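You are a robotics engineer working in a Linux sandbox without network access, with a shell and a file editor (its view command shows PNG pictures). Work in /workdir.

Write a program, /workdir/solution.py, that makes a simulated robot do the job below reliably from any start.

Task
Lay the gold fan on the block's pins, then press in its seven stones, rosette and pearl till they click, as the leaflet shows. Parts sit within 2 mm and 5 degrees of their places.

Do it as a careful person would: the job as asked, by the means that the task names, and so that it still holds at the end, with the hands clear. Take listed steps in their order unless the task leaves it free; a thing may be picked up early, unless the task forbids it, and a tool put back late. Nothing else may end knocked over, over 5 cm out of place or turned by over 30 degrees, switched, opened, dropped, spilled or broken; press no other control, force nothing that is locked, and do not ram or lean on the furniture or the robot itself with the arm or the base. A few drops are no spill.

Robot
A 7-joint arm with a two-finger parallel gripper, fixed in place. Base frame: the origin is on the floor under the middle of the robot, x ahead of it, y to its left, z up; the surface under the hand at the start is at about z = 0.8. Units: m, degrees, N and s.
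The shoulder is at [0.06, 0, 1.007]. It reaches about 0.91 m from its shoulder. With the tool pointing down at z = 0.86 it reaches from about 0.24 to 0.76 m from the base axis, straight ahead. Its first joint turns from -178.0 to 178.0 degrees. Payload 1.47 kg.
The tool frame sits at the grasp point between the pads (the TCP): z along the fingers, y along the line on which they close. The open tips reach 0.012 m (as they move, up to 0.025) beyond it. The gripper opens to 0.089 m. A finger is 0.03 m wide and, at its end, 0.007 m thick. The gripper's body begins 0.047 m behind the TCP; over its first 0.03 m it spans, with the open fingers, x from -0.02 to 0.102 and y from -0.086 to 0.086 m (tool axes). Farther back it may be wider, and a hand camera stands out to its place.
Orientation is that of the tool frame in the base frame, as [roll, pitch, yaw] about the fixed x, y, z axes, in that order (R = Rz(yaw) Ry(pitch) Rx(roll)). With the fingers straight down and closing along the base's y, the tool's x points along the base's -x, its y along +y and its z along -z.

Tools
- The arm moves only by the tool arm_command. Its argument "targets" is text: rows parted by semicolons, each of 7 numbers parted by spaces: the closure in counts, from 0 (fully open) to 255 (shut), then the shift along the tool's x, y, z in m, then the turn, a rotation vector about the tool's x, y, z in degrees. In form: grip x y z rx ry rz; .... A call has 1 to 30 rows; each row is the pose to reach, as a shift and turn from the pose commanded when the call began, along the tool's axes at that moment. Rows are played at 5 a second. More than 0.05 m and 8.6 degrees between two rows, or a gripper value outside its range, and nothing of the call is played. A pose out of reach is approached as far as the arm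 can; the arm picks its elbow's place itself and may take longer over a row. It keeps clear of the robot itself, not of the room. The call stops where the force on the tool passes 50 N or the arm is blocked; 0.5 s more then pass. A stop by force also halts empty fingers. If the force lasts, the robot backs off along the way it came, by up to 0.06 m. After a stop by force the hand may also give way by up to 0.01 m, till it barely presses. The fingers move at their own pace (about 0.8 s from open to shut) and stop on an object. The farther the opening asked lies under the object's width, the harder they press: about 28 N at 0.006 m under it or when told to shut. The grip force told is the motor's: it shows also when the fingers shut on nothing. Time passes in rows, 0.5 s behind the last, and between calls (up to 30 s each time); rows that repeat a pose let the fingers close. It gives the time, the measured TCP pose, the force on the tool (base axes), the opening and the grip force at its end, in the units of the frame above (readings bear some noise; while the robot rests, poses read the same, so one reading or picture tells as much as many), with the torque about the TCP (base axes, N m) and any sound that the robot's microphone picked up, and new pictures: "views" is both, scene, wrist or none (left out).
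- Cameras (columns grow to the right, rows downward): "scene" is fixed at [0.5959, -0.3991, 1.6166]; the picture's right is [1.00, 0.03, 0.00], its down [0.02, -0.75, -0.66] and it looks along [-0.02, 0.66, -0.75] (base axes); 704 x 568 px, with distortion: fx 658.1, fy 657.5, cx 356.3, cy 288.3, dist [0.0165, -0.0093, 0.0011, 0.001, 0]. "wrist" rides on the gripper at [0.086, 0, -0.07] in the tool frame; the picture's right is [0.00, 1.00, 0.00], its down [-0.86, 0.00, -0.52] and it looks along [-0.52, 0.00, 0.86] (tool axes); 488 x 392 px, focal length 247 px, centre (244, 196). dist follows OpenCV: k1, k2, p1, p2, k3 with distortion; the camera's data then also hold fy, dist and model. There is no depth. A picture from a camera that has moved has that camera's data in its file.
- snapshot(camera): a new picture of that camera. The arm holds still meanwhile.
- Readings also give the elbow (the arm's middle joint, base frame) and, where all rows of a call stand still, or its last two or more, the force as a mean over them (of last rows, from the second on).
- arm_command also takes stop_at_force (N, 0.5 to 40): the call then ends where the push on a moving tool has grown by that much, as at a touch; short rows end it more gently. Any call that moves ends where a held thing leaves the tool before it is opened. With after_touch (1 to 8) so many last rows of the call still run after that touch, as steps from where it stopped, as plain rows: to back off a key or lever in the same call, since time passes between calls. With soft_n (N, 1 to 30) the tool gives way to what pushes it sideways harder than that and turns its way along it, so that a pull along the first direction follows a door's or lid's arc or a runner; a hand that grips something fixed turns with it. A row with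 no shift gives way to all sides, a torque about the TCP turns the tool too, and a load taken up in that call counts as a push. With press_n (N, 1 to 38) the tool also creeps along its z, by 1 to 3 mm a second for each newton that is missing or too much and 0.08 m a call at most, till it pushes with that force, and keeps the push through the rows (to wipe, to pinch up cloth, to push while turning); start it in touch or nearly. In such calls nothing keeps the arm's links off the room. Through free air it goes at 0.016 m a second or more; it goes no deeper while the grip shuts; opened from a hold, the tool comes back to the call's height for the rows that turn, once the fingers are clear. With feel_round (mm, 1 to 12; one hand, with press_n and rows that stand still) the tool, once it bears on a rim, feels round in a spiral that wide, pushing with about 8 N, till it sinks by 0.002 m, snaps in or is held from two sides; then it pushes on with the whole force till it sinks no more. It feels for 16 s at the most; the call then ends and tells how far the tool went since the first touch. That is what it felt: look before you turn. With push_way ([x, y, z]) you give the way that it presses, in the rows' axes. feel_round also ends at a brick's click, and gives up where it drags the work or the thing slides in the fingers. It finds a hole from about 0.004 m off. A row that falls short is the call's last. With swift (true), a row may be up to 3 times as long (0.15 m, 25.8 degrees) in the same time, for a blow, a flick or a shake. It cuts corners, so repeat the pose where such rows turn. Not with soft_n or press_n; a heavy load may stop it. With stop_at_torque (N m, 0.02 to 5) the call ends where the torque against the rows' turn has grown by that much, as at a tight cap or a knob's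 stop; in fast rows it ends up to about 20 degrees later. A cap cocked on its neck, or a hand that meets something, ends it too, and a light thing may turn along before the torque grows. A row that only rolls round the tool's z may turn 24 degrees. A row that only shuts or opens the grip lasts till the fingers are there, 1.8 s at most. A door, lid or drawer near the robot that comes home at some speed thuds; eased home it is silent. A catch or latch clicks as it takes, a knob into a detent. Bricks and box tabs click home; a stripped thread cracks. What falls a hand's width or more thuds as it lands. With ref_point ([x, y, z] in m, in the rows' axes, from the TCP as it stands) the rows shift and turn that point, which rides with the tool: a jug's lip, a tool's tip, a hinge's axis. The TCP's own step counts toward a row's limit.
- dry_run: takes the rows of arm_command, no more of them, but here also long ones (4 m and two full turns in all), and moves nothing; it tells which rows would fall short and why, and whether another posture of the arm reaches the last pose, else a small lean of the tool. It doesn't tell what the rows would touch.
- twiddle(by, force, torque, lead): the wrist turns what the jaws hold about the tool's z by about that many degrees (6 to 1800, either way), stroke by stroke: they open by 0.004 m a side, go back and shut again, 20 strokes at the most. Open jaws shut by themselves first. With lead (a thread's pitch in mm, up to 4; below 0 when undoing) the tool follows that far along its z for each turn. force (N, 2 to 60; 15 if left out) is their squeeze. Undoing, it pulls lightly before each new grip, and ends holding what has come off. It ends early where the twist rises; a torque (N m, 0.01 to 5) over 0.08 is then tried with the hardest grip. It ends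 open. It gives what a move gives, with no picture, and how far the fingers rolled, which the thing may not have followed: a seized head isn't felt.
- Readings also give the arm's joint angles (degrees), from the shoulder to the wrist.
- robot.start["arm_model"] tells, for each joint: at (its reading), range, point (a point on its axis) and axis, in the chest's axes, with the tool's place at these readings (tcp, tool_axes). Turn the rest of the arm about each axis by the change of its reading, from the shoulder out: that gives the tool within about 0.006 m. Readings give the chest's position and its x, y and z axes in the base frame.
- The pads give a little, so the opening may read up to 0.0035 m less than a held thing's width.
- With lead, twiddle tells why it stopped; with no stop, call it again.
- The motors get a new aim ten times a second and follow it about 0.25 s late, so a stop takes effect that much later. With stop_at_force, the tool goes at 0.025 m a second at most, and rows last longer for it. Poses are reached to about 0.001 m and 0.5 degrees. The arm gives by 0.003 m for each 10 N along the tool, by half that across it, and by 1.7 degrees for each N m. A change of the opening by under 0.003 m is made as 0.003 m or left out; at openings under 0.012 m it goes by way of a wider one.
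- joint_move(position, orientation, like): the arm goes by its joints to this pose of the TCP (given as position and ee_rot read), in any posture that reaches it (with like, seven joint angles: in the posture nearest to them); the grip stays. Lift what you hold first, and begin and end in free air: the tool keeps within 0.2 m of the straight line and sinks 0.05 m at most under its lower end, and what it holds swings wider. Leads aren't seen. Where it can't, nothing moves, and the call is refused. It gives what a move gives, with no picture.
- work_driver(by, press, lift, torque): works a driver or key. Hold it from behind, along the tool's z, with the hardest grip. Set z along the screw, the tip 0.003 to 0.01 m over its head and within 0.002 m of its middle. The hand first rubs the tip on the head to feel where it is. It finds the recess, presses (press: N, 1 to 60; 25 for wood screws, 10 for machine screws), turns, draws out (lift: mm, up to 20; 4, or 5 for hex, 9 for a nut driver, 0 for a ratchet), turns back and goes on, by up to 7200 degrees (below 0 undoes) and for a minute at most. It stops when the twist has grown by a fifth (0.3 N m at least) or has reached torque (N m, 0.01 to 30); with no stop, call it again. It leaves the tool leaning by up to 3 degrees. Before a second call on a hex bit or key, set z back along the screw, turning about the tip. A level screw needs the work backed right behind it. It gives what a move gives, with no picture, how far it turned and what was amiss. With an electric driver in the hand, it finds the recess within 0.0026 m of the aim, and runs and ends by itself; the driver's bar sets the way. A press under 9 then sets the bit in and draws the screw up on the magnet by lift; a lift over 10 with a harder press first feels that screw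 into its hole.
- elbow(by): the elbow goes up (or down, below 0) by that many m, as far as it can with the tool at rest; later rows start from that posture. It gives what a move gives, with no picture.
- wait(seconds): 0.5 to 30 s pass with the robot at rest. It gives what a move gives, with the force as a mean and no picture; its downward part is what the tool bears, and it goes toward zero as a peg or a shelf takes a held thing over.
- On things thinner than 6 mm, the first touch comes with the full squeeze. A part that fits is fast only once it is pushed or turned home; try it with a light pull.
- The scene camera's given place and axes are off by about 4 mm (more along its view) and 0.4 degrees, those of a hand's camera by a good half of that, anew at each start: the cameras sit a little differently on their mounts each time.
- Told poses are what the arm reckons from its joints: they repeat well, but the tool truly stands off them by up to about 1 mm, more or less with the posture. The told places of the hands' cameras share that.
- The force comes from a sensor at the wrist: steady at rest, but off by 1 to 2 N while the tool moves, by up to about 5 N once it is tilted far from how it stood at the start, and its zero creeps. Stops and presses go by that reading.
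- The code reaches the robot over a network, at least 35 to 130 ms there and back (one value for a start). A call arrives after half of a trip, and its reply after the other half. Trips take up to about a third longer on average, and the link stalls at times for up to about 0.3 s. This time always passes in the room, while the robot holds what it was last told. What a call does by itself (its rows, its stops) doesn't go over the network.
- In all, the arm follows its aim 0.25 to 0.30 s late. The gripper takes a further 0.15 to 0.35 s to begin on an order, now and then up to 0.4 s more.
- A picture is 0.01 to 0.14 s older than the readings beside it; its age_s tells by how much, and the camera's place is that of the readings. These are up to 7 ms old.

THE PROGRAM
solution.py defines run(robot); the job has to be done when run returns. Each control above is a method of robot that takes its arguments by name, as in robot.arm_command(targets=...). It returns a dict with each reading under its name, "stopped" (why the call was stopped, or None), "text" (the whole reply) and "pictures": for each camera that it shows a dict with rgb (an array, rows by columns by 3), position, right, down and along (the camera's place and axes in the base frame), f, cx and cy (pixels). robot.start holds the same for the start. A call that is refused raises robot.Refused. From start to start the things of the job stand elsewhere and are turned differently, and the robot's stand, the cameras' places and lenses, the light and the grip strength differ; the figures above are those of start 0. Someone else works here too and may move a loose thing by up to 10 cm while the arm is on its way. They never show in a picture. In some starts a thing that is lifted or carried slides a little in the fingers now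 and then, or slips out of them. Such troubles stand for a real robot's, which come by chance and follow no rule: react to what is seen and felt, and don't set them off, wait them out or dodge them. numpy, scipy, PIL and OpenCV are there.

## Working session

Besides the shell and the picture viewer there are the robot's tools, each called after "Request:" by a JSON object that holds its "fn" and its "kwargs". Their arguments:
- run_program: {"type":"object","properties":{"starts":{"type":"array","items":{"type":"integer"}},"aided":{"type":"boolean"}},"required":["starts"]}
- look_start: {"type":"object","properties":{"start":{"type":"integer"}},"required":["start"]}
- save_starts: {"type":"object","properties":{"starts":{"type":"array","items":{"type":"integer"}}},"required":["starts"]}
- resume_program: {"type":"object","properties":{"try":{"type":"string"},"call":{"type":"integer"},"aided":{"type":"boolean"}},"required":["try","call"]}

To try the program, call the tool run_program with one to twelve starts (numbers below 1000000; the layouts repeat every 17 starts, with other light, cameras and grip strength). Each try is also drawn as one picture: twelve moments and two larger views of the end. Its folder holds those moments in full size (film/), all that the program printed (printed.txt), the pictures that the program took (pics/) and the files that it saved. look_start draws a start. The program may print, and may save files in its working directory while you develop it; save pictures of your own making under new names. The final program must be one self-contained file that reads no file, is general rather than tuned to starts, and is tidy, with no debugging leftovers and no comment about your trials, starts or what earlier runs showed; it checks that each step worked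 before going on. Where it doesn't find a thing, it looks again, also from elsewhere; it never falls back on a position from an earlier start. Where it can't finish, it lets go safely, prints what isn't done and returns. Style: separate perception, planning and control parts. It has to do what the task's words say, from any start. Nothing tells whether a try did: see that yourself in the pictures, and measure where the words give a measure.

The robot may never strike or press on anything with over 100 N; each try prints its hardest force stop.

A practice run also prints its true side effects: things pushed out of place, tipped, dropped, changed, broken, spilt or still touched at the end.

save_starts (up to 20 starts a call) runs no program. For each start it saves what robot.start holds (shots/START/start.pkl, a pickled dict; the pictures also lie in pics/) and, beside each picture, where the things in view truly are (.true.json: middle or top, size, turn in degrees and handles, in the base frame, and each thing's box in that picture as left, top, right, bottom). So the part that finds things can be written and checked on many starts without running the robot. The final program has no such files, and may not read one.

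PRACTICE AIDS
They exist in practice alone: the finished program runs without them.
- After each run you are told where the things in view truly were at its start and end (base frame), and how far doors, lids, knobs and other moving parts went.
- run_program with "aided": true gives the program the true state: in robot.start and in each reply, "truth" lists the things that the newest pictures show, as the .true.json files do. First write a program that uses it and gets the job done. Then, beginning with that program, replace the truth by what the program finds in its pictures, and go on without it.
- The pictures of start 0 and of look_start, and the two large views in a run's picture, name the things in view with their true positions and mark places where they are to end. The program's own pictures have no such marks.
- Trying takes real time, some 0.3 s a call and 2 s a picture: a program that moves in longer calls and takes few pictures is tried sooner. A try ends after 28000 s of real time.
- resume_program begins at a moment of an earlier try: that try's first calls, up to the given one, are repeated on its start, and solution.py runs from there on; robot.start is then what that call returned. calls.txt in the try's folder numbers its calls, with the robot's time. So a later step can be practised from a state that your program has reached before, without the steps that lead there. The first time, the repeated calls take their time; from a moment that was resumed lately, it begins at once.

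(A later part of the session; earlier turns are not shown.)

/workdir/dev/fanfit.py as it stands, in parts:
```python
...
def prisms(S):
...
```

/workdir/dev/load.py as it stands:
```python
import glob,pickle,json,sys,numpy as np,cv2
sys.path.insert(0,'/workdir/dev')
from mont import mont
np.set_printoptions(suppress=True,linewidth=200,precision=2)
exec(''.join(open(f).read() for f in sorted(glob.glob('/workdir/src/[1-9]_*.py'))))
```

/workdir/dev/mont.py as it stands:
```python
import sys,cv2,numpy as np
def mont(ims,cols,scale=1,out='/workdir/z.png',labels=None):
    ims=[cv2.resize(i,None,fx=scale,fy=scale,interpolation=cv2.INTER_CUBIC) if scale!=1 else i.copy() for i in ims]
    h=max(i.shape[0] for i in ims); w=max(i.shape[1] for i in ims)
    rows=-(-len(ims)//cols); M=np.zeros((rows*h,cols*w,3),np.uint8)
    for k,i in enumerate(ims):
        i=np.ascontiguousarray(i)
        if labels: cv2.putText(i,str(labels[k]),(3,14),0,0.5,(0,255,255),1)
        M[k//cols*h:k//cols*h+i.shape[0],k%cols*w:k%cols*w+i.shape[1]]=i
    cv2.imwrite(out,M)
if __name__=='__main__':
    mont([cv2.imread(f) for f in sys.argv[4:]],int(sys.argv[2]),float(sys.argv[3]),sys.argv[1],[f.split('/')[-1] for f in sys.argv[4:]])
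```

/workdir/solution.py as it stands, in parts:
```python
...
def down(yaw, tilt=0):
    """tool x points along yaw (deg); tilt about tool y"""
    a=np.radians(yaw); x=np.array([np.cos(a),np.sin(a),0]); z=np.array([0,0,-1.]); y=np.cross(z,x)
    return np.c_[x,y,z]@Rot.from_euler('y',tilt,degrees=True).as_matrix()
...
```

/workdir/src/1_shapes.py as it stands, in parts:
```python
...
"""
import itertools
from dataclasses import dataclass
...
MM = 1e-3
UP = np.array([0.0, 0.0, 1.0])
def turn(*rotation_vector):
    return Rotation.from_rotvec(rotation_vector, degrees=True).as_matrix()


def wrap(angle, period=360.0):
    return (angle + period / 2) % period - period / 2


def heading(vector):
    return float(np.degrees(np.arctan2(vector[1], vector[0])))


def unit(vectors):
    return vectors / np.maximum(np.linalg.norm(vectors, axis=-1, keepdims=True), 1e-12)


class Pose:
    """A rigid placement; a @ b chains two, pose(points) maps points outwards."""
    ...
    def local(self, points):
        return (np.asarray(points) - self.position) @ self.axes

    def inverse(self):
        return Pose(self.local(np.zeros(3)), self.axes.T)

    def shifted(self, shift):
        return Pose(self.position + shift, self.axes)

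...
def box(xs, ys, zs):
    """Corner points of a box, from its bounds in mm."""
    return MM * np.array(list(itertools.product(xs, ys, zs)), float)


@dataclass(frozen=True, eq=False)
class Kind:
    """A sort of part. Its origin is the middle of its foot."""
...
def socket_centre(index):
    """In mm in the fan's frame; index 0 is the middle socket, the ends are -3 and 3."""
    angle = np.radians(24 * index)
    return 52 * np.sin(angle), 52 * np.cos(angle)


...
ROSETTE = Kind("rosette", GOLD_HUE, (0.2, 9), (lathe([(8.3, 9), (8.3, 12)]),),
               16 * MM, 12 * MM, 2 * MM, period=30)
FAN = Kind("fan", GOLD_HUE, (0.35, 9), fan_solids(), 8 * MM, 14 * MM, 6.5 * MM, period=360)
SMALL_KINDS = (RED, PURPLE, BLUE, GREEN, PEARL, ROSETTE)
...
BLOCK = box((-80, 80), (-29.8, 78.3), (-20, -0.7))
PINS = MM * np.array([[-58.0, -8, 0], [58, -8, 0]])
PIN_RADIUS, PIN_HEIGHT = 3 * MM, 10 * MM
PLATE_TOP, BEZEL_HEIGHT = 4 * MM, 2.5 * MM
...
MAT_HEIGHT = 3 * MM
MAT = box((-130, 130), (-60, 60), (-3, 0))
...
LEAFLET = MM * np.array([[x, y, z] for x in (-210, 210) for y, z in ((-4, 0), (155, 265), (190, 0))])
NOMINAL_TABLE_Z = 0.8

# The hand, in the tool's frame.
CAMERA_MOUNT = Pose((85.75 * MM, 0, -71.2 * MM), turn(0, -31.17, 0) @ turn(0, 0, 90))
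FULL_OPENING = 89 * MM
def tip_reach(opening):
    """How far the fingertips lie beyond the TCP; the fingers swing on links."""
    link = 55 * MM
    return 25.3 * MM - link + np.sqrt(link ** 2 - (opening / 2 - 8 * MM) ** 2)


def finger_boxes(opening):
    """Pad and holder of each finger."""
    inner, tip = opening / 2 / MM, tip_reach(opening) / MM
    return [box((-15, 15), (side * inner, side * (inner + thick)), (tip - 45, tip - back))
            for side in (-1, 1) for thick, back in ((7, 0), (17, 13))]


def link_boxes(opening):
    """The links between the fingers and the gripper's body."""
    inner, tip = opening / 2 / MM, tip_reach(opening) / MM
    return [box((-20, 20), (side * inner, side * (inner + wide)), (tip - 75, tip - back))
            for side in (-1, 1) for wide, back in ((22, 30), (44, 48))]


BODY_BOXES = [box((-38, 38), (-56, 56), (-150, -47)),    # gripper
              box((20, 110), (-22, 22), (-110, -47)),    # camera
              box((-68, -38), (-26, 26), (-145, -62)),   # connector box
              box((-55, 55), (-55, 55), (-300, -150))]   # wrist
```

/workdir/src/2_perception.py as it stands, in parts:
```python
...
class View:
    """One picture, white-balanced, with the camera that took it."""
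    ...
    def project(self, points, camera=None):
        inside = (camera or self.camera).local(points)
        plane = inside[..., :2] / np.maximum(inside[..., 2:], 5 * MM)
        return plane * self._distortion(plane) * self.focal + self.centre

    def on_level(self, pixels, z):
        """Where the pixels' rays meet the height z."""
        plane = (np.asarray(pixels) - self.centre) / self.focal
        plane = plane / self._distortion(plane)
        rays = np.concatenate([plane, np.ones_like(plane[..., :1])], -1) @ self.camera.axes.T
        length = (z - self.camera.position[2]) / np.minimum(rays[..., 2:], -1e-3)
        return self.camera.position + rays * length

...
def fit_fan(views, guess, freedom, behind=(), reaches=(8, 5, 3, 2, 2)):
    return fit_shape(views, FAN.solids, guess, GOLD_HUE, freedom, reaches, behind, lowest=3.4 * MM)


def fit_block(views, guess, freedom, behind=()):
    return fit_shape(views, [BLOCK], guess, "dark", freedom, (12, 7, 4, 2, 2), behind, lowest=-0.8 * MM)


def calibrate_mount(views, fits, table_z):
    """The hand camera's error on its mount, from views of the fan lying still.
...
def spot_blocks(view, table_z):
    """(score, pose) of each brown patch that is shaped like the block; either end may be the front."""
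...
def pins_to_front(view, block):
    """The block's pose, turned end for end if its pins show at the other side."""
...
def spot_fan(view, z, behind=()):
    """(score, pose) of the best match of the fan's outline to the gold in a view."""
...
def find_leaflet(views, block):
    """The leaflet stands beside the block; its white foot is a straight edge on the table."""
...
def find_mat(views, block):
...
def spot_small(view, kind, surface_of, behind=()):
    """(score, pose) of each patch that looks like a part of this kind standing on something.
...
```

View /workdir/z.png

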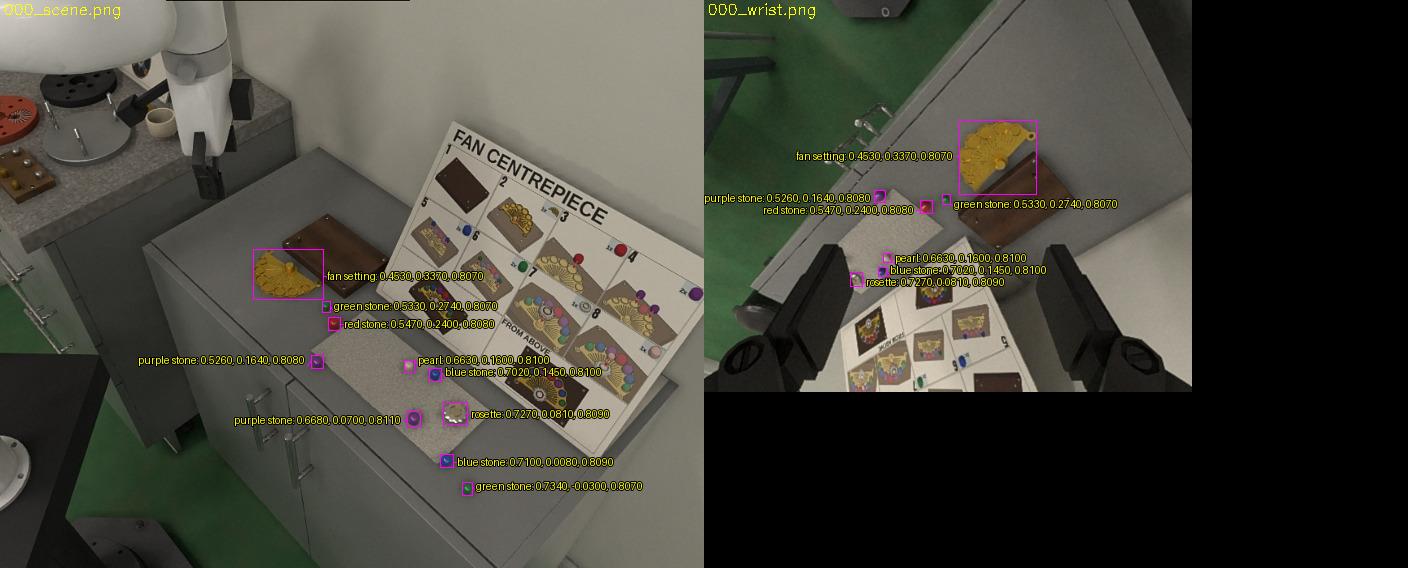

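```bash
cd /workdir; df -h . | tail -1; cat >> src/2_perception.py <<'E'


# --- What is known about the workplace -----------------------------------------

@dataclass(eq=False)
class Part:
    kind: Kind
    pose: Pose
    trust: float = 1.0      # the summed scores of its sightings
    distance: float = 1.0   # of the nearest camera that saw it

    def solids(self):
        return [self.pose(solid) for solid in self.kind.solids]


class Bench:
    """The things on the bench, as last seen."""

    def __init__(self, block, table_z):
        self.block, self.table_z = block, table_z
        self.leaflet = self.mat = self.fan = None
        self.loose, self.seated = [], []

    def level(self, point):
        """The height of the surface under a point."""
        for pose, solid in ((self.block, BLOCK), (self.mat, MAT)):
            if pose and inset(pose.local(point), solid) > 0:
                return pose.position[2]
        return self.table_z

    def surface_of(self, view, pixel, height):
        for z in (self.block.position[2], self.table_z + MAT_HEIGHT):
            if self.level(view.on_level(pixel, z + height)) >= z - MM:
                return z
        return self.table_z

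    def contains(self, point):
        return inset(self.block.local(point), WORK_AREA) > 0

    def printed(self):
        """Solids that show pictures of parts rather than parts."""
        return [self.leaflet(LEAFLET)] if self.leaflet else []

    def note(self, view):
        """Bring the list of loose parts up to date with a view."""
        behind = self.printed() + [solid for part in self.seated for solid in part.solids()]
        sighted = []
        for kind in SMALL_KINDS:
            for score, pose in spot_small(view, kind, self.surface_of, behind):
                distance = np.linalg.norm(pose.position - view.camera.position)
                if not self.contains(pose.position) or distance > 0.55:
                    continue
                part = self.nearest(kind, pose.position, 12 * MM) or Part(kind, pose, 0.0)
                if part not in self.loose:
                    self.loose.append(part)
                part.trust += score ** 3
                if distance < part.distance + 0.05:
                    part.pose, part.distance = pose, distance
                sighted.append(part)
        return sighted

    def nearest(self, kind, point, within):
        near = [(np.linalg.norm((part.pose.position - point)[:2]), k)
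                for k, part in enumerate(self.loose) if part.kind is kind]
        return self.loose[min(near)[1]] if near and min(near)[0] < within else None
E
python3 - <<'E'
s=open('/workdir/src/1_shapes.py').read()
s=s.replace('''@dataclass(frozen=True, eq=False)
class Kind:''','''def inset(points, corners):
    """How far points lie inside a box, seen from above; negative outside it."""
    low, high = corners.min(axis=0)[:2], corners.max(axis=0)[:2]
    beyond = np.maximum(low - points[..., :2], points[..., :2] - high)
    return -np.linalg.norm(np.maximum(beyond, 0), axis=-1) - np.minimum(beyond.max(axis=-1), 0)


@dataclass(frozen=True, eq=False)
class Kind:''')
s=s.replace('''NOMINAL_TABLE_Z = 0.8
''','''NOMINAL_TABLE_Z = 0.8
# Parts are sought, and the hand comes low, only this near to the block.
WORK_AREA = box((-320, 620), (-380, 190), (0, 0))
''')
open('/workdir/src/1_shapes.py','w').write(s)
E
cat > src/3_planning.py <<'E'


# =============================================================================
# Planning
# =============================================================================

SHOULDER = np.array([0.06, 0.0, 1.007])
WIDEST_SWIVEL = 130   # of the camera from straight outwards; past it the elbow swings round
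LONGEST_REACH = 0.628  # from the shoulder to the middle of the wrist


def fingers_down(camera_heading, lean=0.0):
    """Tool axes; lean points the fingers that far towards the camera's side."""
    return turn(0, 0, camera_heading) @ np.diag([1.0, -1, -1]) @ turn(0, lean, 0)


def bearing(point):
    return heading(np.subtract(point, SHOULDER))


def swivel(tool):
    return wrap(tool.yaw - bearing(tool.position))


def within_reach(tool):
    flange = tool((0, 0, -0.247))
    outwards = flange - SHOULDER
    wrist = flange - 0.076 * unit(outwards * (1, 1, 0) - tool.axes[:, 2] * (outwards * (1, 1, 0) @ tool.axes[:, 2]))
    return abs(swivel(tool)) <= WIDEST_SWIVEL and 0.2 < np.linalg.norm(wrist - SHOULDER) < LONGEST_REACH


def filled(corners, spacing):
    """A grid of points that fills a box."""
    axes = [np.linspace(low, high, int(np.ceil((high - low) / step / MM)) + 1)
            for low, high, step in zip(corners.min(axis=0), corners.max(axis=0), spacing)]
    return np.stack(np.meshgrid(*axes), -1).reshape(-1, 3)


@functools.lru_cache(maxsize=64)
def hand_points(opening):
    """Points of the hand in the tool's frame, and the margin that each is to keep."""
    groups = ([(filled(piece, (3, 4, 12)), 1 * MM) for piece in finger_boxes(opening)]
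              + [(filled(piece, (10, 10, 20)), 4 * MM) for piece in link_boxes(opening)]
              + [(filled(piece, (20, 20, 40)), 10 * MM) for piece in BODY_BOXES])
    return (np.vstack([points for points, _ in groups]),
            np.concatenate([np.full(len(points), margin) for points, margin in groups]))


class Obstacles:
    """The bench's things as upright prisms, each a top height and a sideways distance."""

    def __init__(self, bench, without=None):
        self.bench, self.floor, self.prisms = bench, bench.table_z, []
        self._add_box(bench.block, BLOCK, 0)
        for pin in PINS:
            self._add_post(bench.block(pin), PIN_RADIUS, PIN_HEIGHT)
        if bench.mat:
            self._add_box(bench.mat, MAT, 0)
        if bench.fan:
            self._add_fan(bench.fan.pose, with_post=bench.fan is not without)
        for part in bench.loose + bench.seated:
            if part is not without:
                self._add_post(part.pose.position, part.kind.radius, part.kind.height)
        self.prisms.append((np.inf, lambda points: inset(bench.block.local(points), WORK_AREA)))
        if bench.leaflet:
            self.prisms.append((bench.table_z + LEAFLET[:, 2].max(), self._from_leaflet))

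    def _add_box(self, pose, corners, top):
        self.prisms.append((pose.position[2] + top, lambda points: -inset(pose.local(points), corners)))

    def _add_post(self, foot, radius, height):
        self.prisms.append((foot[2] + height,
                            lambda points: np.linalg.norm(points[:, :2] - foot[:2], axis=1) - radius))

    def _add_fan(self, pose, with_post):
        def from_plate(points):
            flat = pose.local(points)[:, :2]
            return np.maximum(np.linalg.norm(flat, axis=1) - 65 * MM, -15 * MM - flat[:, 1])

        self.prisms.append((pose.position[2] + PLATE_TOP, from_plate))
        for index in range(-3, 4):
            self._add_post(pose((*np.multiply(socket_centre(index), MM), PLATE_TOP)),
                           (11.5 - abs(index)) * MM, BEZEL_HEIGHT)
        if with_post:
            self._add_post(pose.position, FAN.radius, FAN.height)

    def _from_leaflet(self, points):
        x, y, z = self.bench.leaflet.local(points).T
        half, _, top = LEAFLET.max(axis=0)
        slope = LEAFLET[1, 1] / top
        return np.maximum(np.abs(x) - half, (slope * z - y) / np.hypot(1, slope))

    def gap(self, points, margins):
        """The least sideways room that is left beyond the points' margins."""
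        lowest = points[:, 2] - margins
        if lowest.min() < self.floor:
            return -1.0
        room = 1.0
        for top, distance in self.prisms:
            under = lowest < top
            if under.any():
                room = min(room, (distance(points[under]) - margins[under]).min())
        return room

    def hand_gap(self, tool, opening, extra=0.0):
        points, margins = hand_points(round(opening, 3))
        return self.gap(tool(points), margins + extra)


@dataclass
class Grasp:
    tool: Pose
    opening: float   # on the way in
    lean: float
    room: float


def holding_pose(kind, foot, camera_heading, offset, lean=0.0):
    """The tool's pose that has the part offset along the fingers' width."""
    axes = fingers_down(camera_heading, lean)
    height = max(kind.grip_height, 2 * MM + (15 * MM * np.sign(lean) + offset) * np.sin(np.radians(lean)))
    return Pose(foot + UP * height - axes @ (offset, 0, tip_reach(2 * kind.radius)), axes)


def grasp_headings(part):
    """Camera headings that grip the part well, with a cost for each."""
    if part.kind is FAN:   # pads that face the plate keep it from drooping
        return [(part.pose.yaw + angle, abs(wrap(angle, 180)) / 20 * MM) for angle in range(0, 360, 10)]
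    if part.kind is ROSETTE:   # each pad lies on two petals
        return [(part.pose.yaw + angle, 0) for angle in range(0, 360, 30)]
    return [(angle, 0) for angle in range(0, 360, 6)]


def seat_options(kind, place, in_hand):
    """Tool poses that bring a held part to its place, for each turn that the part allows."""
    return [place @ Pose.flat((0, 0, 0), angle) @ in_hand.inverse()
            for angle in range(0, 360, int(kind.period) or 6)]


def plan_seat(obstacles, kind, place, in_hand):
    """(room, tool pose) of the roomiest way to bring a held part to its place."""
    best = (-1.0, None)
    for tool in seat_options(kind, place, in_hand):
        if within_reach(tool) and within_reach(tool.shifted(UP * 0.03)):
            room = min(obstacles.hand_gap(tool, 2 * kind.radius + spare) for spare in (0, RELEASE_SPARE))
            merit = min(room, 6 * MM) - abs(swivel(tool)) / 150 * MM
            if room > 0 and merit > best[0]:
                best = (merit, tool)
    return best


RELEASE_SPARE = 6 * MM
OFFSETS = MM * np.array([0.0, 5, -5, -8])


def plan_grasp(bench, part, place=None, leans=(0,), near=None):
    """The roomiest grasp of a part that also lets it be brought to the place."""
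    kind, obstacles = part.kind, Obstacles(bench, without=part)
    best, best_merit = None, -1.0
    for offset in OFFSETS:
        at_place = {}
        for (camera_heading, cost), lean in itertools.product(grasp_headings(part), leans):
            tool = holding_pose(kind, part.pose.position, camera_heading, offset, lean)
            if not (within_reach(tool) and within_reach(tool.shifted(UP * 0.05))):
                continue
            cost += abs(offset) / 8 + abs(lean) / 8 * MM + abs(swivel(tool)) / 150 * MM
            if near is not None and abs(wrap(tool.yaw - near.yaw)) > 4:
                cost += 1 * MM
            if 6 * MM - cost <= best_merit:
                continue
            for spare in (12 * MM, 8 * MM, 5 * MM):
                opening = 2 * kind.radius + spare
                room = obstacles.hand_gap(tool, opening)
                merit = min(room + MM, spare / 2) - cost
                if room < 0 or merit <= best_merit or obstacles.hand_gap(tool, 2 * kind.radius) < 0:
                    continue
                if place is not None:
                    key = round(wrap(camera_heading - part.pose.yaw)) if kind is FAN else 0
                    if key not in at_place:
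                        at_place[key] = plan_seat(obstacles, kind, place, tool.inverse() @ part.pose)[0]
                    merit = min(merit, at_place[key] + 2 * MM - cost) if at_place[key] > -1 else -1
                if merit > best_merit:
                    best, best_merit = Grasp(tool, opening, lean, room), merit
    return best


def between(start, goal, longest=0.04, widest=7.5):
    """Tool poses in even steps up to the goal; the camera never swings past the robot's side."""
    first, last = (bearing(tool.position) + swivel(tool) for tool in (start, goal))
    rest = turn(0, 0, -first) @ start.axes
    tip = Rotation.from_matrix(rest.T @ turn(0, 0, -last) @ goal.axes).as_rotvec(degrees=True)
    shift = goal.position - start.position
    count = int(np.ceil(max(np.linalg.norm(shift) / longest,
                            (abs(last - first) + np.linalg.norm(tip)) / widest, 1)))
    return [Pose(start.position + share * shift,
                 turn(0, 0, first + share * (last - first)) @ rest @ turn(*(share * tip)))
            for share in np.arange(1, count + 1) / count]


def plan_route(obstacles, start, goal, opening, load=None):
    """Corner poses of the lowest clear way: up, across and down. load is points in the tool's frame."""
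    def clear(tool):
        return (obstacles.hand_gap(tool, opening, extra=4 * MM) > 0
                and (load is None or obstacles.gap(tool(load), np.full(len(load), 5 * MM)) > 0))

    def at_height(tool, z):
        return Pose((*tool.position[:2], z), tool.axes)

    def in_lane(tool):
        spot = obstacles.bench.block.local(tool.position)
        return Pose(obstacles.bench.block((spot[0], -0.1, spot[2])), tool.axes)

    base = max(start.position[2], goal.position[2])
    for rise in (0, 0.008, 0.016, 0.025, 0.04, 0.06, 0.1, 0.15, 0.22):
        above = [at_height(tool, base + rise) for tool in (start, goal)]
        for corners in (above, [above[0], in_lane(above[0]), in_lane(above[1]), above[1]]):
            if all(clear(tool) for a, b in zip(corners, corners[1:]) for tool in between(a, b, 0.01, 6)):
                return corners + [goal]
    return None


def viewpoint(point, height, camera_heading, ahead=0.0, lean=0.0):
    """The tool's pose that has the camera this high, and the point this far ahead of it."""
    axes = fingers_down(camera_heading, lean)
    camera = point + UP * height + turn(0, 0, camera_heading) @ (ahead, 0, 0)
    return Pose(camera - axes @ CAMERA_MOUNT.position, axes)


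def survey_poses(block, table_z):
    """Looks along the bench from high over it."""
    for along in (-0.2, 0.0, 0.22):
        point = np.append(block((along, -0.06, 0))[:2], table_z)
        outwards = bearing(point)
        yield viewpoint(point, 0.3, outwards + np.clip(wrap(block.yaw + 180 - outwards), -100, 100))
E
sed -i 's/^import itertools/import functools\nimport itertools/' src/1_shapes.py
cat > src/4_arm.py <<'E'


# =============================================================================
# Control
# =============================================================================

class Trouble(Exception):
    """A step did not work out."""


class Arm:
    """The robot's controls in terms of poses in the base frame."""

    def __init__(self, robot):
        self.robot, self.reading = robot, robot.start
        self.closure = 0
        self.mount_error = Pose()

    @property
    def pose(self):
        axes = Rotation.from_euler("xyz", self.reading["ee_rot"], degrees=True).as_matrix()
        return Pose(self.reading["position"], axes)

    @property
    def opening(self):
        return self.reading["grip_width"]

    def play(self, poses, start=None, **options):
        """One call with a row for each pose; gives why it stopped, or None."""
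        start, rows = (start or self.pose).inverse(), []
        for pose in poses:
            step = start @ pose
            numbers = (*step.position, *Rotation.from_matrix(step.axes).as_rotvec(degrees=True))
            rows.append(" ".join([str(self.closure), *(f"{number:.5f}" for number in numbers)]))
        self.reading = self.robot.arm_command(targets="; ".join(rows), **options)
        return self.reading["stopped"]

    def follow(self, corners, longest=0.04):
        """Go through the corner poses in free air, pausing at each."""
        rows, last = [], self.pose
        for corner in corners:
            leg = between(last, corner, longest)
            if len(leg) > 1 or np.linalg.norm(corner.position - last.position) > 2 * MM or corner is corners[-1]:
                rows += leg + [corner]
                last = corner
        for first in range(0, len(rows), 22):
            if self.play(rows[first:first + 22]):
                raise Trouble("the arm was stopped: " + self.reading["stopped"])

    def nudge(self, goal, start):
        """Go exactly to a pose close by; the arm ignores tiny steps, so it takes a detour."""
        detour = goal.shifted(MM * np.array([3, 3, 3]))
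        return self.play([*between(start, detour, 0.02), detour, goal, goal, goal], start)

    def feel(self, shift, force):
        """Move by the shift until something is touched; tells whether it was."""
        return bool(self.play(between(self.pose, self.pose.shifted(shift), 4 * MM), stop_at_force=force))

    def set_opening(self, opening):
        self.closure = int(np.clip(round(255 * (1 - opening / FULL_OPENING)), 0, 255))
        self.play([self.pose] * 2)

    def straighten_to(self, tool):
        """Go to a pose by the joints, with the elbow up in the arm's plane."""
        self.reading = self.robot.joint_move(
            position=tool.position.tolist(),
            orientation=Rotation.from_matrix(tool.axes).as_euler("xyz", degrees=True).tolist(),
            like=[bearing(tool.position), 20, 0, 100, 0, 70, -swivel(tool)])

    def look(self):
        picture = self.robot.snapshot(camera="wrist")["pictures"]["wrist"]
        return View(picture, self.opening, self.mount_error)
E
cat > dev/harness.py <<'E'


# ---- development harness (not part of the final program) ----
import pickle as _pk, time as _time, traceback as _tb
class _Rec:
    def __init__(s, robot, old=None, upto=0):
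        s._r = robot; s.log = []; s.old = old; s.upto = upto
        s.start = _unpack(old[0]['reply']) if old else robot.start
        s.Refused = robot.Refused if robot is not None else KeyError
        s.log.append(dict(name='start', kw={}, reply=_pack(s.start)))
    def __getattr__(s, name):
        def call(**kw):
            n = len(s.log)
            if s.old and n <= s.upto:
                if n >= len(s.old): raise SystemExit('log ended')
                e = s.old[n]
                if e['name'] != name: raise SystemExit('replay diverged at %d: %s vs %s' % (n, name, e['name']))
                s.log.append(e)
                if e.get('refused'): raise s.Refused(e['refused'])
                return _unpack(e['reply'])
            try: r = getattr(s._r, name)(**kw)
            except s.Refused as x:
                s.log.append(dict(name=name, kw=kw, refused=str(x), reply={})); raise
            s.log.append(dict(name=name, kw=kw, reply=_pack(r)))
            return r
        return call
def _pack(r):
    r = dict(r)
    r['pictures'] = {k: dict(p, rgb=cv2.imencode('.png', np.asarray(p['rgb']))[1]) for k, p in (r.get('pictures') or {}).items()}
    return r
def _unpack(r):
    r = dict(r)
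    r['pictures'] = {k: dict(p, rgb=cv2.imdecode(p['rgb'], 1)) for k, p in r['pictures'].items()}
    return r
_run = run
_REC = None
def dbg(*a):
    print('[%d]' % (len(_REC.log) - 1 if _REC else -1), *[np.round(x, 2) if isinstance(x, (float, np.ndarray, np.floating)) else x for x in a])
def run(robot):
    global _REC
    np.set_printoptions(suppress=True, linewidth=200, precision=2)
    old = _pk.load(open(_RESUME[0], 'rb')) if _RESUME else None
    _REC = _Rec(robot, old, _RESUME[1] if _RESUME else 0)
    try: _run(_REC)
    except Exception: _tb.print_exc(file=__import__('sys').stdout)
    finally:
        if robot is not None: _pk.dump(_REC.log, open('log.pkl', 'wb'))
E
cat > dev/build.py <<'E'
"""build.py [final] | [job=file] [resume=run_folder:call]"""
import sys,glob
a=dict(x.split('=') if '=' in x else (x,1) for x in sys.argv[1:])
fs=sorted(glob.glob('/workdir/src/[1-9]_*.py'))
s=''.join(open(f).read() for f in fs)
if 'job' in a: s+=open(a['job']).read()
if 'final' in a:
    import re
    s=''.join(l for l in s.splitlines(True) if not re.match(r'\s*dbg\(',l))
    assert 'dbg' not in s
else:
    r=a.get('resume'); r=('/workdir/runs/%s/log.pkl'%r.split(':')[0],int(r.split(':')[1])) if r else None
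    s+='\n_RESUME=%r\n'%(r,)+open('/workdir/dev/harness.py').read()
open('/workdir/solution.py','w').write(s); compile(s,'solution.py','exec'); print(len(s.splitlines()),'lines')
E
cat > dev/job1.py <<'E'

def P(p): return np.r_[p.position*1000, p.yaw, p.tilt]
def run(robot):
    arm=Arm(robot); tz=0.8
    views=[View(robot.start['pictures']['scene']),View(robot.start['pictures']['wrist'],arm.opening)]
    block=max([b for v in views for b in spot_blocks(v,tz)],key=lambda b:b[0])[1]
    if abs(wrap(block.yaw+90-bearing(block.position)))>90: block=block@Pose.flat(2*BLOCK.mean(0)*(1,1,0),180)
    dbg('block',P(block))
    views=[]
    for k,t in enumerate(survey_poses(block,tz)):
        arm.straighten_to(t) if k==0 else arm.follow([t])
        views.append(arm.look())
    bl=max([b for v in views for b in spot_blocks(v,tz)],key=lambda b:b[0])[1]
    block=pins_to_front(views[1],fit_block(views[:2],bl,(10,10,0,0,0,3)).pose); dbg('block',P(block))
    bench=Bench(block,tz); bench.leaflet=find_leaflet(views,block); bench.mat=find_mat(views,block)
    dbg(P(bench.leaflet),P(bench.mat))
    s,fan=max([spot_fan(v,tz,bench.printed()) for v in views],key=lambda b:b[0]); dbg('fan',s,P(fan))
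    bench.fan=Part(FAN,fan)
    for v in views: bench.note(v)
    for p in bench.loose: dbg(p.kind.name,P(p.pose),p.trust)
    def go(goal,load=None):
        r=plan_route(Obstacles(bench),arm.pose,goal,arm.opening,load); arm.follow(r)
    cv=[];fits=[]
    c=fan((0,.025,0))
    for sw in (100,0,-100):
        go(viewpoint(c,.17,bearing(c)+sw,.06)); v=arm.look(); cv.append(v)
        f=fit_fan([v],spot_fan(v,tz,bench.printed())[1],(5,5,3,1,1,3)); fits.append(f); dbg('fanfit',P(f.pose),f.support,f.count)
    m,fan,sl=calibrate_mount(cv,fits,tz); dbg('mount',m.position*1000,Rotation.from_matrix(m.axes).as_rotvec(degrees=True),P(fan),sl*1000)
    arm.mount_error=m; bench.fan.pose=fan
    bv=[]
    for h in (0,180):
        go(viewpoint(block((0,.02,0)),.17,block.yaw+h,.07)); v=arm.look(); bv.append(v)
        f=fit_block([v],block,(5,5,2,0,0,2),bench.fan.solids()); dbg('block',P(f.pose),f.support,f.count)
    f=fit_block(bv,block,(5,5,1,0,0,2),bench.fan.solids()); dbg('block',P(f.pose),f.support,f.count)
    bench.block=block=f.pose
    g=plan_grasp(bench,bench.fan,block); dbg('grasp',P(g.tool),g.opening*1000,g.room*1000)
    go(g.tool.shifted(UP*.03)); arm.set_opening(g.opening); v=arm.look()
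    f=fit_fan([v],fan,(2,2,.5,.2,.2,1)); dbg('fanfit',P(f.pose),f.support,f.count)
    arm.nudge(g.tool.shifted(UP*.012),v.tool)
    dbg(arm.feel(-UP*.012,5),P(arm.pose))
    arm.set_opening(0); dbg(arm.reading['text']); v=arm.look()
    f=fit_fan([v],fan,(2,2,.5,1,1,1)); dbg('fanfit',P(f.pose),f.support,f.count)
    arm.follow([arm.pose.shifted(UP*.04)],.02); dbg(arm.reading['text']); v2=arm.look()
    f=fit_fan([v2],v2.tool@v.tool.inverse()@f.pose,(2,2,2,4,4,2)); dbg('fanfit',P(f.pose),f.support,f.count)
    ih=v2.tool.inverse()@f.pose; bench.fan=None
    hover=block.shifted(UP*.016)@ih.inverse()
    go(hover,ih(np.vstack(FAN.solids))[::7]); v=arm.look()
    arm.nudge(hover,v.tool); v=arm.look()
    f=fit_fan([v],v.tool@ih,(1,1,1,2,2,1)); dbg('fanfit',P(f.pose),f.support,f.count,P(block))
    ih=v.tool.inverse()@f.pose
    arm.nudge(block.shifted(UP*.014)@ih.inverse(),v.tool); v=arm.look(); dbg(P(v.tool@ih))
    dbg(arm.feel(-UP*.017,5),arm.reading['text']); v=arm.look(); dbg(P(v.tool@ih))
    arm.set_opening(.028); dbg(arm.reading['text'])
    arm.follow([arm.pose.shifted(UP*.05)],.02); v=arm.look()
    f=fit_fan([v],block,(2,2,2,2,2,2)); dbg('fanfit',P(f.pose),f.support,f.count)
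    bench.fan=Part(FAN,f.pose)
    more(arm,bench,go)
def more(arm,bench,go): pass
E
python3 dev/build.py job=dev/job1.py
```

```text
/dev/vda        252G  1.5G   80G   2% /
1065 lines
```

Request:
{"fn": "run_program", "kwargs": {"starts": [0]}}

```text
start 0: the program ran to its end; ended at 6 s after 6 calls; force stops 0; side effects: none; picture: runs/006_start0/film.png
truly, at the start (base frame, m): fan setting middle [0.453, 0.337, 0.807], turned 142.0 degrees; green stone middle [0.533, 0.274, 0.807], turned 145.0 degrees; blue stone middle [0.71, 0.008, 0.809], turned 30.0 degrees; purple stone middle [0.526, 0.164, 0.808], turned 24.0 degrees; red stone middle [0.547, 0.24, 0.808], turned 131.0 degrees; purple stone middle [0.668, 0.07, 0.811], turned 106.0 degrees; blue stone middle [0.702, 0.145, 0.81], turned 46.0 degrees; green stone middle [0.734, -0.03, 0.807], turned -108.0 degrees; rosette middle [0.727, 0.081, 0.809], turned 105.0 degrees; pearl middle [0.663, 0.16, 0.81], turned -28.0 degrees
truly, at the end (base frame, m): fan setting middle [0.453, 0.337, 0.807], turned 142.0 degrees; green stone middle [0.533, 0.274, 0.807], turned 145.0 degrees; blue stone middle [0.71, 0.008, 0.809], turned 30.0 degrees; purple stone middle [0.526, 0.164, 0.808], turned 24.0 degrees; red stone middle [0.547, 0.24, 0.808], turned 131.0 degrees; purple stone middle [0.668, 0.07, 0.811], turned 106.0 degrees; blue stone middle [0.702, 0.145, 0.81], turned 46.0 degrees; green stone middle [0.734, -0.03, 0.807], turned -108.0 degrees; rosette middle [0.727, 0.081, 0.809], turned 105.0 degrees; pearl middle [0.663, 0.16, 0.81], turned -28.0 degrees; leaflet middle [0.83, 0.229, 0.933], turned -45.0 degrees
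[0] block [529.58 369.99 820.   -45.12   0.  ]
[6] block [568.17 408.28 820.   134.73   0.  ]
[6] [640.66 221.09 800.   136.73   0.  ] [648.8  135.87 803.   134.59   0.  ]
[6] fan 0.47 [413.12 357.17 800.   -90.     0.  ]
[6] red stone [872.91 302.45 800.     0.     0.  ] 0.18
[6] red stone [775.23 233.9  800.     0.     0.  ] 0.27
Traceback (most recent call last):
  File "solution.py", line 1062, in run
    try: _run(_REC)
         ~~~~^^^^^^
  File "solution.py", line 984, in run
    go(viewpoint(c,.17,bearing(c)+sw,.06)); v=arm.look(); cv.append(v)
    ~~^^^^^^^^^^^^^^^^^^^^^^^^^^^^^^^^^^^^
  File "solution.py", line 980, in go
    r=plan_route(Obstacles(bench),arm.pose,goal,arm.opening,load); arm.follow(r)
                                                                   ~~~~~~~~~~^^^
  File "solution.py", line 927, in follow
    for corner in corners:
                  ^^^^^^^
TypeError: 'NoneType' object is not iterable
```

```bash
cd /workdir; cat >> dev/load.py <<'E'
_RESUME=None
def run(robot): pass
exec(open('/workdir/dev/harness.py').read())
def getlog(name):
    import os
    f=glob.glob('/workdir/runs/%03d_*'%name)[0] if isinstance(name,int) else '/workdir/runs/'+name
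    return pickle.load(open(f+'/log.pkl','rb'))
def getviews(log,mount=Pose()):
    out={};op=.089
    for n,e in enumerate(log):
        r=e['reply']; op=r.get('grip_width',op)
        if 'wrist' in r.get('pictures',{}):
            p=_unpack(r)['pictures']['wrist']; v=View(p,op,mount); v.bgr=np.ascontiguousarray(p['rgb'][...,::-1]); out[n]=v
    return out
def P(p): return np.r_[p.position*1000, p.yaw, p.tilt]
def crop(v,pt,half=40,scale=4,over=()):
    c=v.project(np.array(pt)); M=np.array([[scale,0,half*scale-c[0]*scale+ (scale-1)/2],[0,scale,half*scale-c[1]*scale+(scale-1)/2]])
    im=cv2.warpAffine(v.bgr,M,(2*half*scale,2*half*scale),flags=cv2.INTER_CUBIC)
    for px,col in over:
        for q in px:
            x,y=(q-c)*scale+half*scale-.5
            if 0<=x<im.shape[1]-1 and 0<=y<im.shape[0]-1: im[int(round(y)),int(round(x))]=col
    return im
E
cd dev; python3 - <<'E'
from load import *
V=getviews(getlog(6)); mont([v.bgr for v in V.values()],2,1.3,labels=list(V))
E
```

```text
(no output)
```

View /workdir/z.png

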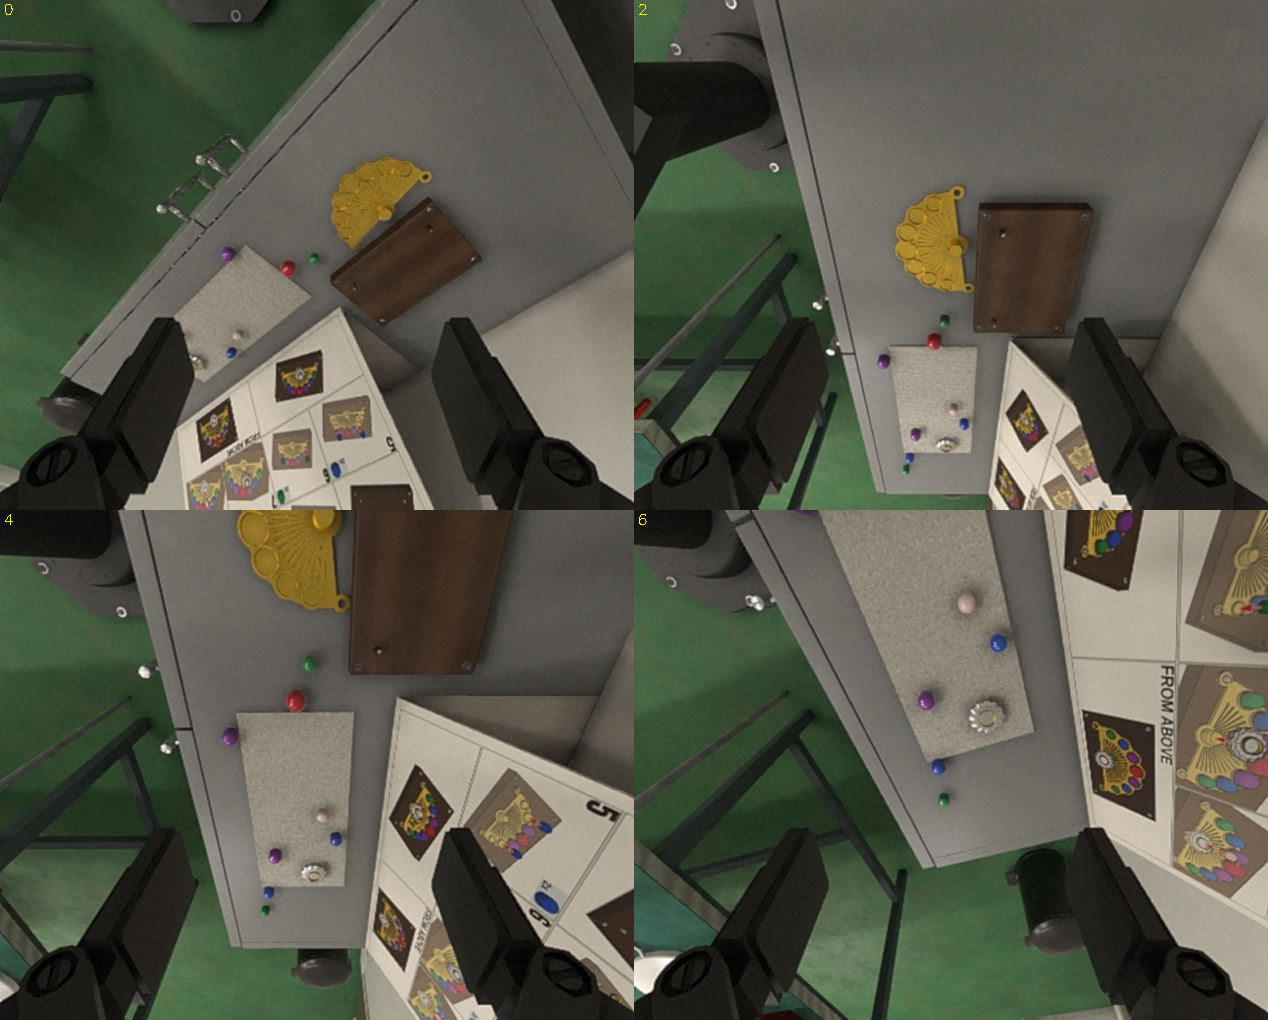

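```bash
cd /workdir; python3 - <<'E'
s=open('dev/job1.py').read()
s=s.replace("block=pins_to_front(views[1],fit_block(views[:2],bl,(10,10,0,0,0,3)).pose); dbg('block',P(block))","""block=fit_block(views[:2],bl,(10,10,0,0,0,3)).pose
    if abs(wrap(block.yaw+90-bearing(block.position)))>90: block=block@Pose.flat(2*BLOCK.mean(0)*(1,1,0),180)
    dbg('block',P(block))""")
open('dev/job1.py','w').write(s)
E
python3 dev/build.py job=dev/job1.py
```

```text
1067 lines
```

Request:
{"fn": "run_program", "kwargs": {"starts": [0]}}

```text
start 0: the program ran to its end; ended at 31 s after 17 calls; force stops 0; side effects: none; picture: runs/007_start0/film.png
truly, at the start (base frame, m): fan setting middle [0.453, 0.337, 0.807], turned 142.0 degrees; green stone middle [0.533, 0.274, 0.807], turned 145.0 degrees; blue stone middle [0.71, 0.008, 0.809], turned 30.0 degrees; purple stone middle [0.526, 0.164, 0.808], turned 24.0 degrees; red stone middle [0.547, 0.24, 0.808], turned 131.0 degrees; purple stone middle [0.668, 0.07, 0.811], turned 106.0 degrees; blue stone middle [0.702, 0.145, 0.81], turned 46.0 degrees; green stone middle [0.734, -0.03, 0.807], turned -108.0 degrees; rosette middle [0.727, 0.081, 0.809], turned 105.0 degrees; pearl middle [0.663, 0.16, 0.81], turned -28.0 degrees
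truly, at the end (base frame, m): fan setting middle [0.453, 0.337, 0.807], turned 142.0 degrees; green stone middle [0.533, 0.274, 0.807], turned 145.0 degrees; blue stone middle [0.71, 0.008, 0.809], turned 30.0 degrees; purple stone middle [0.526, 0.164, 0.808], turned 24.0 degrees; red stone middle [0.547, 0.24, 0.808], turned 131.0 degrees; purple stone middle [0.668, 0.07, 0.811], turned 106.0 degrees; blue stone middle [0.702, 0.145, 0.81], turned 46.0 degrees; green stone middle [0.734, -0.03, 0.807], turned -108.0 degrees; rosette middle [0.727, 0.081, 0.809], turned 105.0 degrees; pearl middle [0.663, 0.16, 0.81], turned -28.0 degrees; leaflet middle [0.83, 0.229, 0.933], turned -45.0 degrees
[0] block [529.58 369.99 820.   -45.12   0.  ]
[6] block [533.47 374.15 820.   -45.04   0.  ]
[6] [771.06 150.69 800.   -45.54   0.  ] [649.08 136.11 803.   -45.01   0.  ]
[6] fan 0.94 [468.07 354.47 800.   141.     0.  ]
[6] red stone [549.1  236.35 800.     0.     0.  ] 1.52
[6] purple stone [527.12 161.27 800.     0.     0.  ] 1.47
[6] green stone [534.24 270.16 800.     0.     0.  ] 1.41
[6] pearl [663.89 156.9  803.     0.     0.  ] 1.89
[6] purple stone [668.16  66.67 803.     0.     0.  ] 1.29
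[6] blue stone [710.47   3.87 800.     0.     0.  ] 1.45
[6] blue stone [702.59 141.8  803.     0.     0.  ] 1.26
[6] green stone [735.15 -32.89 800.     0.     0.  ] 0.97
[6] green stone [915.76 -95.43 800.     0.     0.  ] 0.22
[8] fanfit [468.72 353.28 800.06 142.19   0.18] 0.99 269
[10] fanfit [464.98 355.56 800.03 142.11   0.71] 0.99 239
[12] fanfit [467.91 358.49 799.67 142.25   0.08] 0.98 242
[12] mount [ 1.87 -1.77 -1.23] [ 0.05 -0.11 -0.1 ] [467.77 355.86 800.   142.2    0.22] 0.27
[14] block [527.34 370.36 819.38 -44.91   0.  ] 0.94 434
[17] block [527.25 370.8  820.11 -44.94   0.  ] 0.84 398
[17] block [527.3  370.51 819.59 -44.95   0.  ] 0.83 779
Traceback (most recent call last):
  File "solution.py", line 1064, in run
    try: _run(_REC)
         ~~~~^^^^^^
  File "solution.py", line 996, in run
    g=plan_grasp(bench,bench.fan,block); dbg('grasp',P(g.tool),g.opening*1000,g.room*1000)
                                                       ^^^^^^
AttributeError: 'NoneType' object has no attribute 'tool'
```

```bash
cd /workdir/dev; cat > replay.py <<'E'
"""replay.py run_no [job.py] : offline replay of a recorded run through the current code"""
import sys,glob
sys.path.insert(0,'/workdir/dev')
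src=''.join(open(f).read() for f in sorted(glob.glob('/workdir/src/[1-9]_*.py')))
if len(sys.argv)>2: src+=open(sys.argv[2]).read()
src+='\n_RESUME=(%r,10**9)\n'%(glob.glob('/workdir/runs/%03d_*'%int(sys.argv[1]))[0]+'/log.pkl')+open('/workdir/dev/harness.py').read()
open('/tmp/replayed.py','w').write(src)
exec(compile(src,'/tmp/replayed.py','exec'))
try: run(None)
except SystemExit as e: print(e)
E
python3 - <<'E'
from load import *
b=Bench(Pose.flat((.5273,.3705,.82),-45),.8); b.fan=Part(FAN,Pose.flat((.4678,.3559,.8),142.2))
o=Obstacles(b,b.fan)
for h in range(0,360,30):
    t=holding_pose(FAN,b.fan.pose.position,142.2+h,0); print(h,within_reach(t),o.hand_gap(t,.024),plan_seat(o,FAN,b.block,t.inverse()@b.fan.pose)[0])
E
```

```text
0 True -0.009054712355661288 0.005443938467285058
30 False -0.010571741859714136 0.005643938467285057
60 False -0.0034692867950152978 0.005843938467285058
90 False 0.0030802281928411857 0.005956061532714943
120 False -0.00788471061544863 0.005756061532714943
150 True -0.010950152706924881 0.005556061532714943
180 True -0.00905471235566125 0.005356061532714943
210 True -0.010571741859714136 0.0051560615327149424
240 True -0.0034692867950152978 -1.0
270 True 0.0030802281928411857 -1.0
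300 True -0.00788471061544863 -1.0
330 True -0.010950152706924919 0.005243938467285058
```

```bash
cd /workdir; python3 - <<'E'
s=open('src/3_planning.py').read()
a=s.index('@dataclass\nclass Grasp'); b=s.index('def between(')
s=s[:a]+'''@dataclass
class Grasp:
    tool: Pose
    opening: float   # on the way in
    lean: float
    room: float


AMPLE_ROOM = 6 * MM
RELEASE_SPARE = 6 * MM


def holding_pose(kind, foot, camera_heading, offset, rise=0.0, lean=0.0):
    """The tool's pose that has the part offset along the fingers' width."""
    axes = fingers_down(camera_heading, lean)
    lowest_corner = (15 * MM * np.sign(lean) + offset) * np.sin(np.radians(lean))
    height = max(kind.grip_height + rise, 2 * MM + lowest_corner)
    return Pose(foot + UP * height - axes @ (offset, 0, tip_reach(2 * kind.radius)), axes)


def grasp_options(part, leans):
    """(cost, camera heading, offset, rise, lean) of the ways to hold a part."""
    if part.kind is FAN:   # pads that face the plate keep it from drooping
        turns, rises = [(angle, abs(wrap(angle, 180)) / 20 * MM) for angle in range(0, 360, 10)], (0, 2 * MM)
    else:   # the rosette wants each pad on two petals
        turns, rises = [(angle, 0) for angle in range(0, 360, int(part.kind.period) or 6)], (0,)
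    offsets = MM * np.array([0, 5, -5, 8, -8, 10.5, -10.5])
    return [(cost + offset ** 2 / (40 * MM) + rise / 2 + abs(lean) / 4 * MM,
             part.pose.yaw + angle, offset, rise, lean)
            for (angle, cost), offset, rise, lean in itertools.product(turns, offsets, rises, leans)]


def swivel_cost(tool):
    return abs(swivel(tool)) / 150 * MM


def plan_seat(obstacles, kind, place, in_hand):
    """(merit, tool pose) of the roomiest way to bring a held part to a place, or (-1, None)."""
    best = (-1.0, None)
    tools = [place @ Pose.flat((0, 0, 0), angle) @ in_hand.inverse()
             for angle in range(0, 360, int(kind.period) or 6)]
    for tool in sorted(tools, key=swivel_cost):
        if AMPLE_ROOM - swivel_cost(tool) > best[0] and within_reach(tool) and within_reach(tool.shifted(UP * 0.03)):
            room = min(obstacles.hand_gap(tool, 2 * kind.radius + spare) for spare in (0, RELEASE_SPARE))
            merit = min(room, AMPLE_ROOM) - swivel_cost(tool)
            if room > 0 and merit > best[0]:
                best = (merit, tool)
    return best


def plan_grasp(bench, part, place=None, leans=(0,), near=None):
    """The roomiest grasp of a part that also lets it be brought to the place; near is a tool pose to prefer."""
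    kind, obstacles = part.kind, Obstacles(bench, without=part)
    best, best_merit, at_place = None, -1.0, {}
    for cost, camera_heading, offset, rise, lean in sorted(grasp_options(part, leans)):
        tool = holding_pose(kind, part.pose.position, camera_heading, offset, rise, lean)
        cost += swivel_cost(tool) + (1 * MM if near and abs(wrap(tool.yaw - near.yaw)) > 4 else 0)
        if AMPLE_ROOM - cost <= best_merit or not (within_reach(tool) and within_reach(tool.shifted(UP * 0.05))):
            continue
        if obstacles.hand_gap(tool, 2 * kind.radius) < 0:
            continue
        gaps = [(obstacles.hand_gap(tool, 2 * kind.radius + spare), spare) for spare in (12 * MM, 8 * MM, 5 * MM)]
        room, spare = max((min(gap + MM, spare / 2) if gap > 0 else -1, spare) for gap, spare in gaps)
        if room < 0 or room - cost <= best_merit:
            continue
        merit = room - cost
        if place is not None:
            key = (camera_heading if kind is FAN else 0, offset, rise, lean)
            if key not in at_place:
                at_place[key] = plan_seat(obstacles, kind, place, tool.inverse() @ part.pose)[0]
            merit = min(room, at_place[key] + 2 * MM) - cost
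        if merit > max(best_merit, -0.5):
            best, best_merit = Grasp(tool, 2 * kind.radius + spare, lean, room), merit
    return best


'''+s[b:]
open('src/3_planning.py','w').write(s)
E
time python3 dev/replay.py 7 dev/job1.py | tail -5; python3 dev/build.py job=dev/job1.py
```

```text
[14] block [527.34 370.36 819.38 -44.91   0.  ] 0.94 434
[17] block [527.25 370.8  820.11 -44.94   0.  ] 0.84 398
[17] block [527.3  370.51 819.59 -44.95   0.  ] 0.83 779
[17] grasp [467.77 355.86 833.8  -37.8    0.  ] 21.0 2.5
log ended
1066 lines
real	0m4.673s
user	0m4.914s
sys	0m0.121s
```

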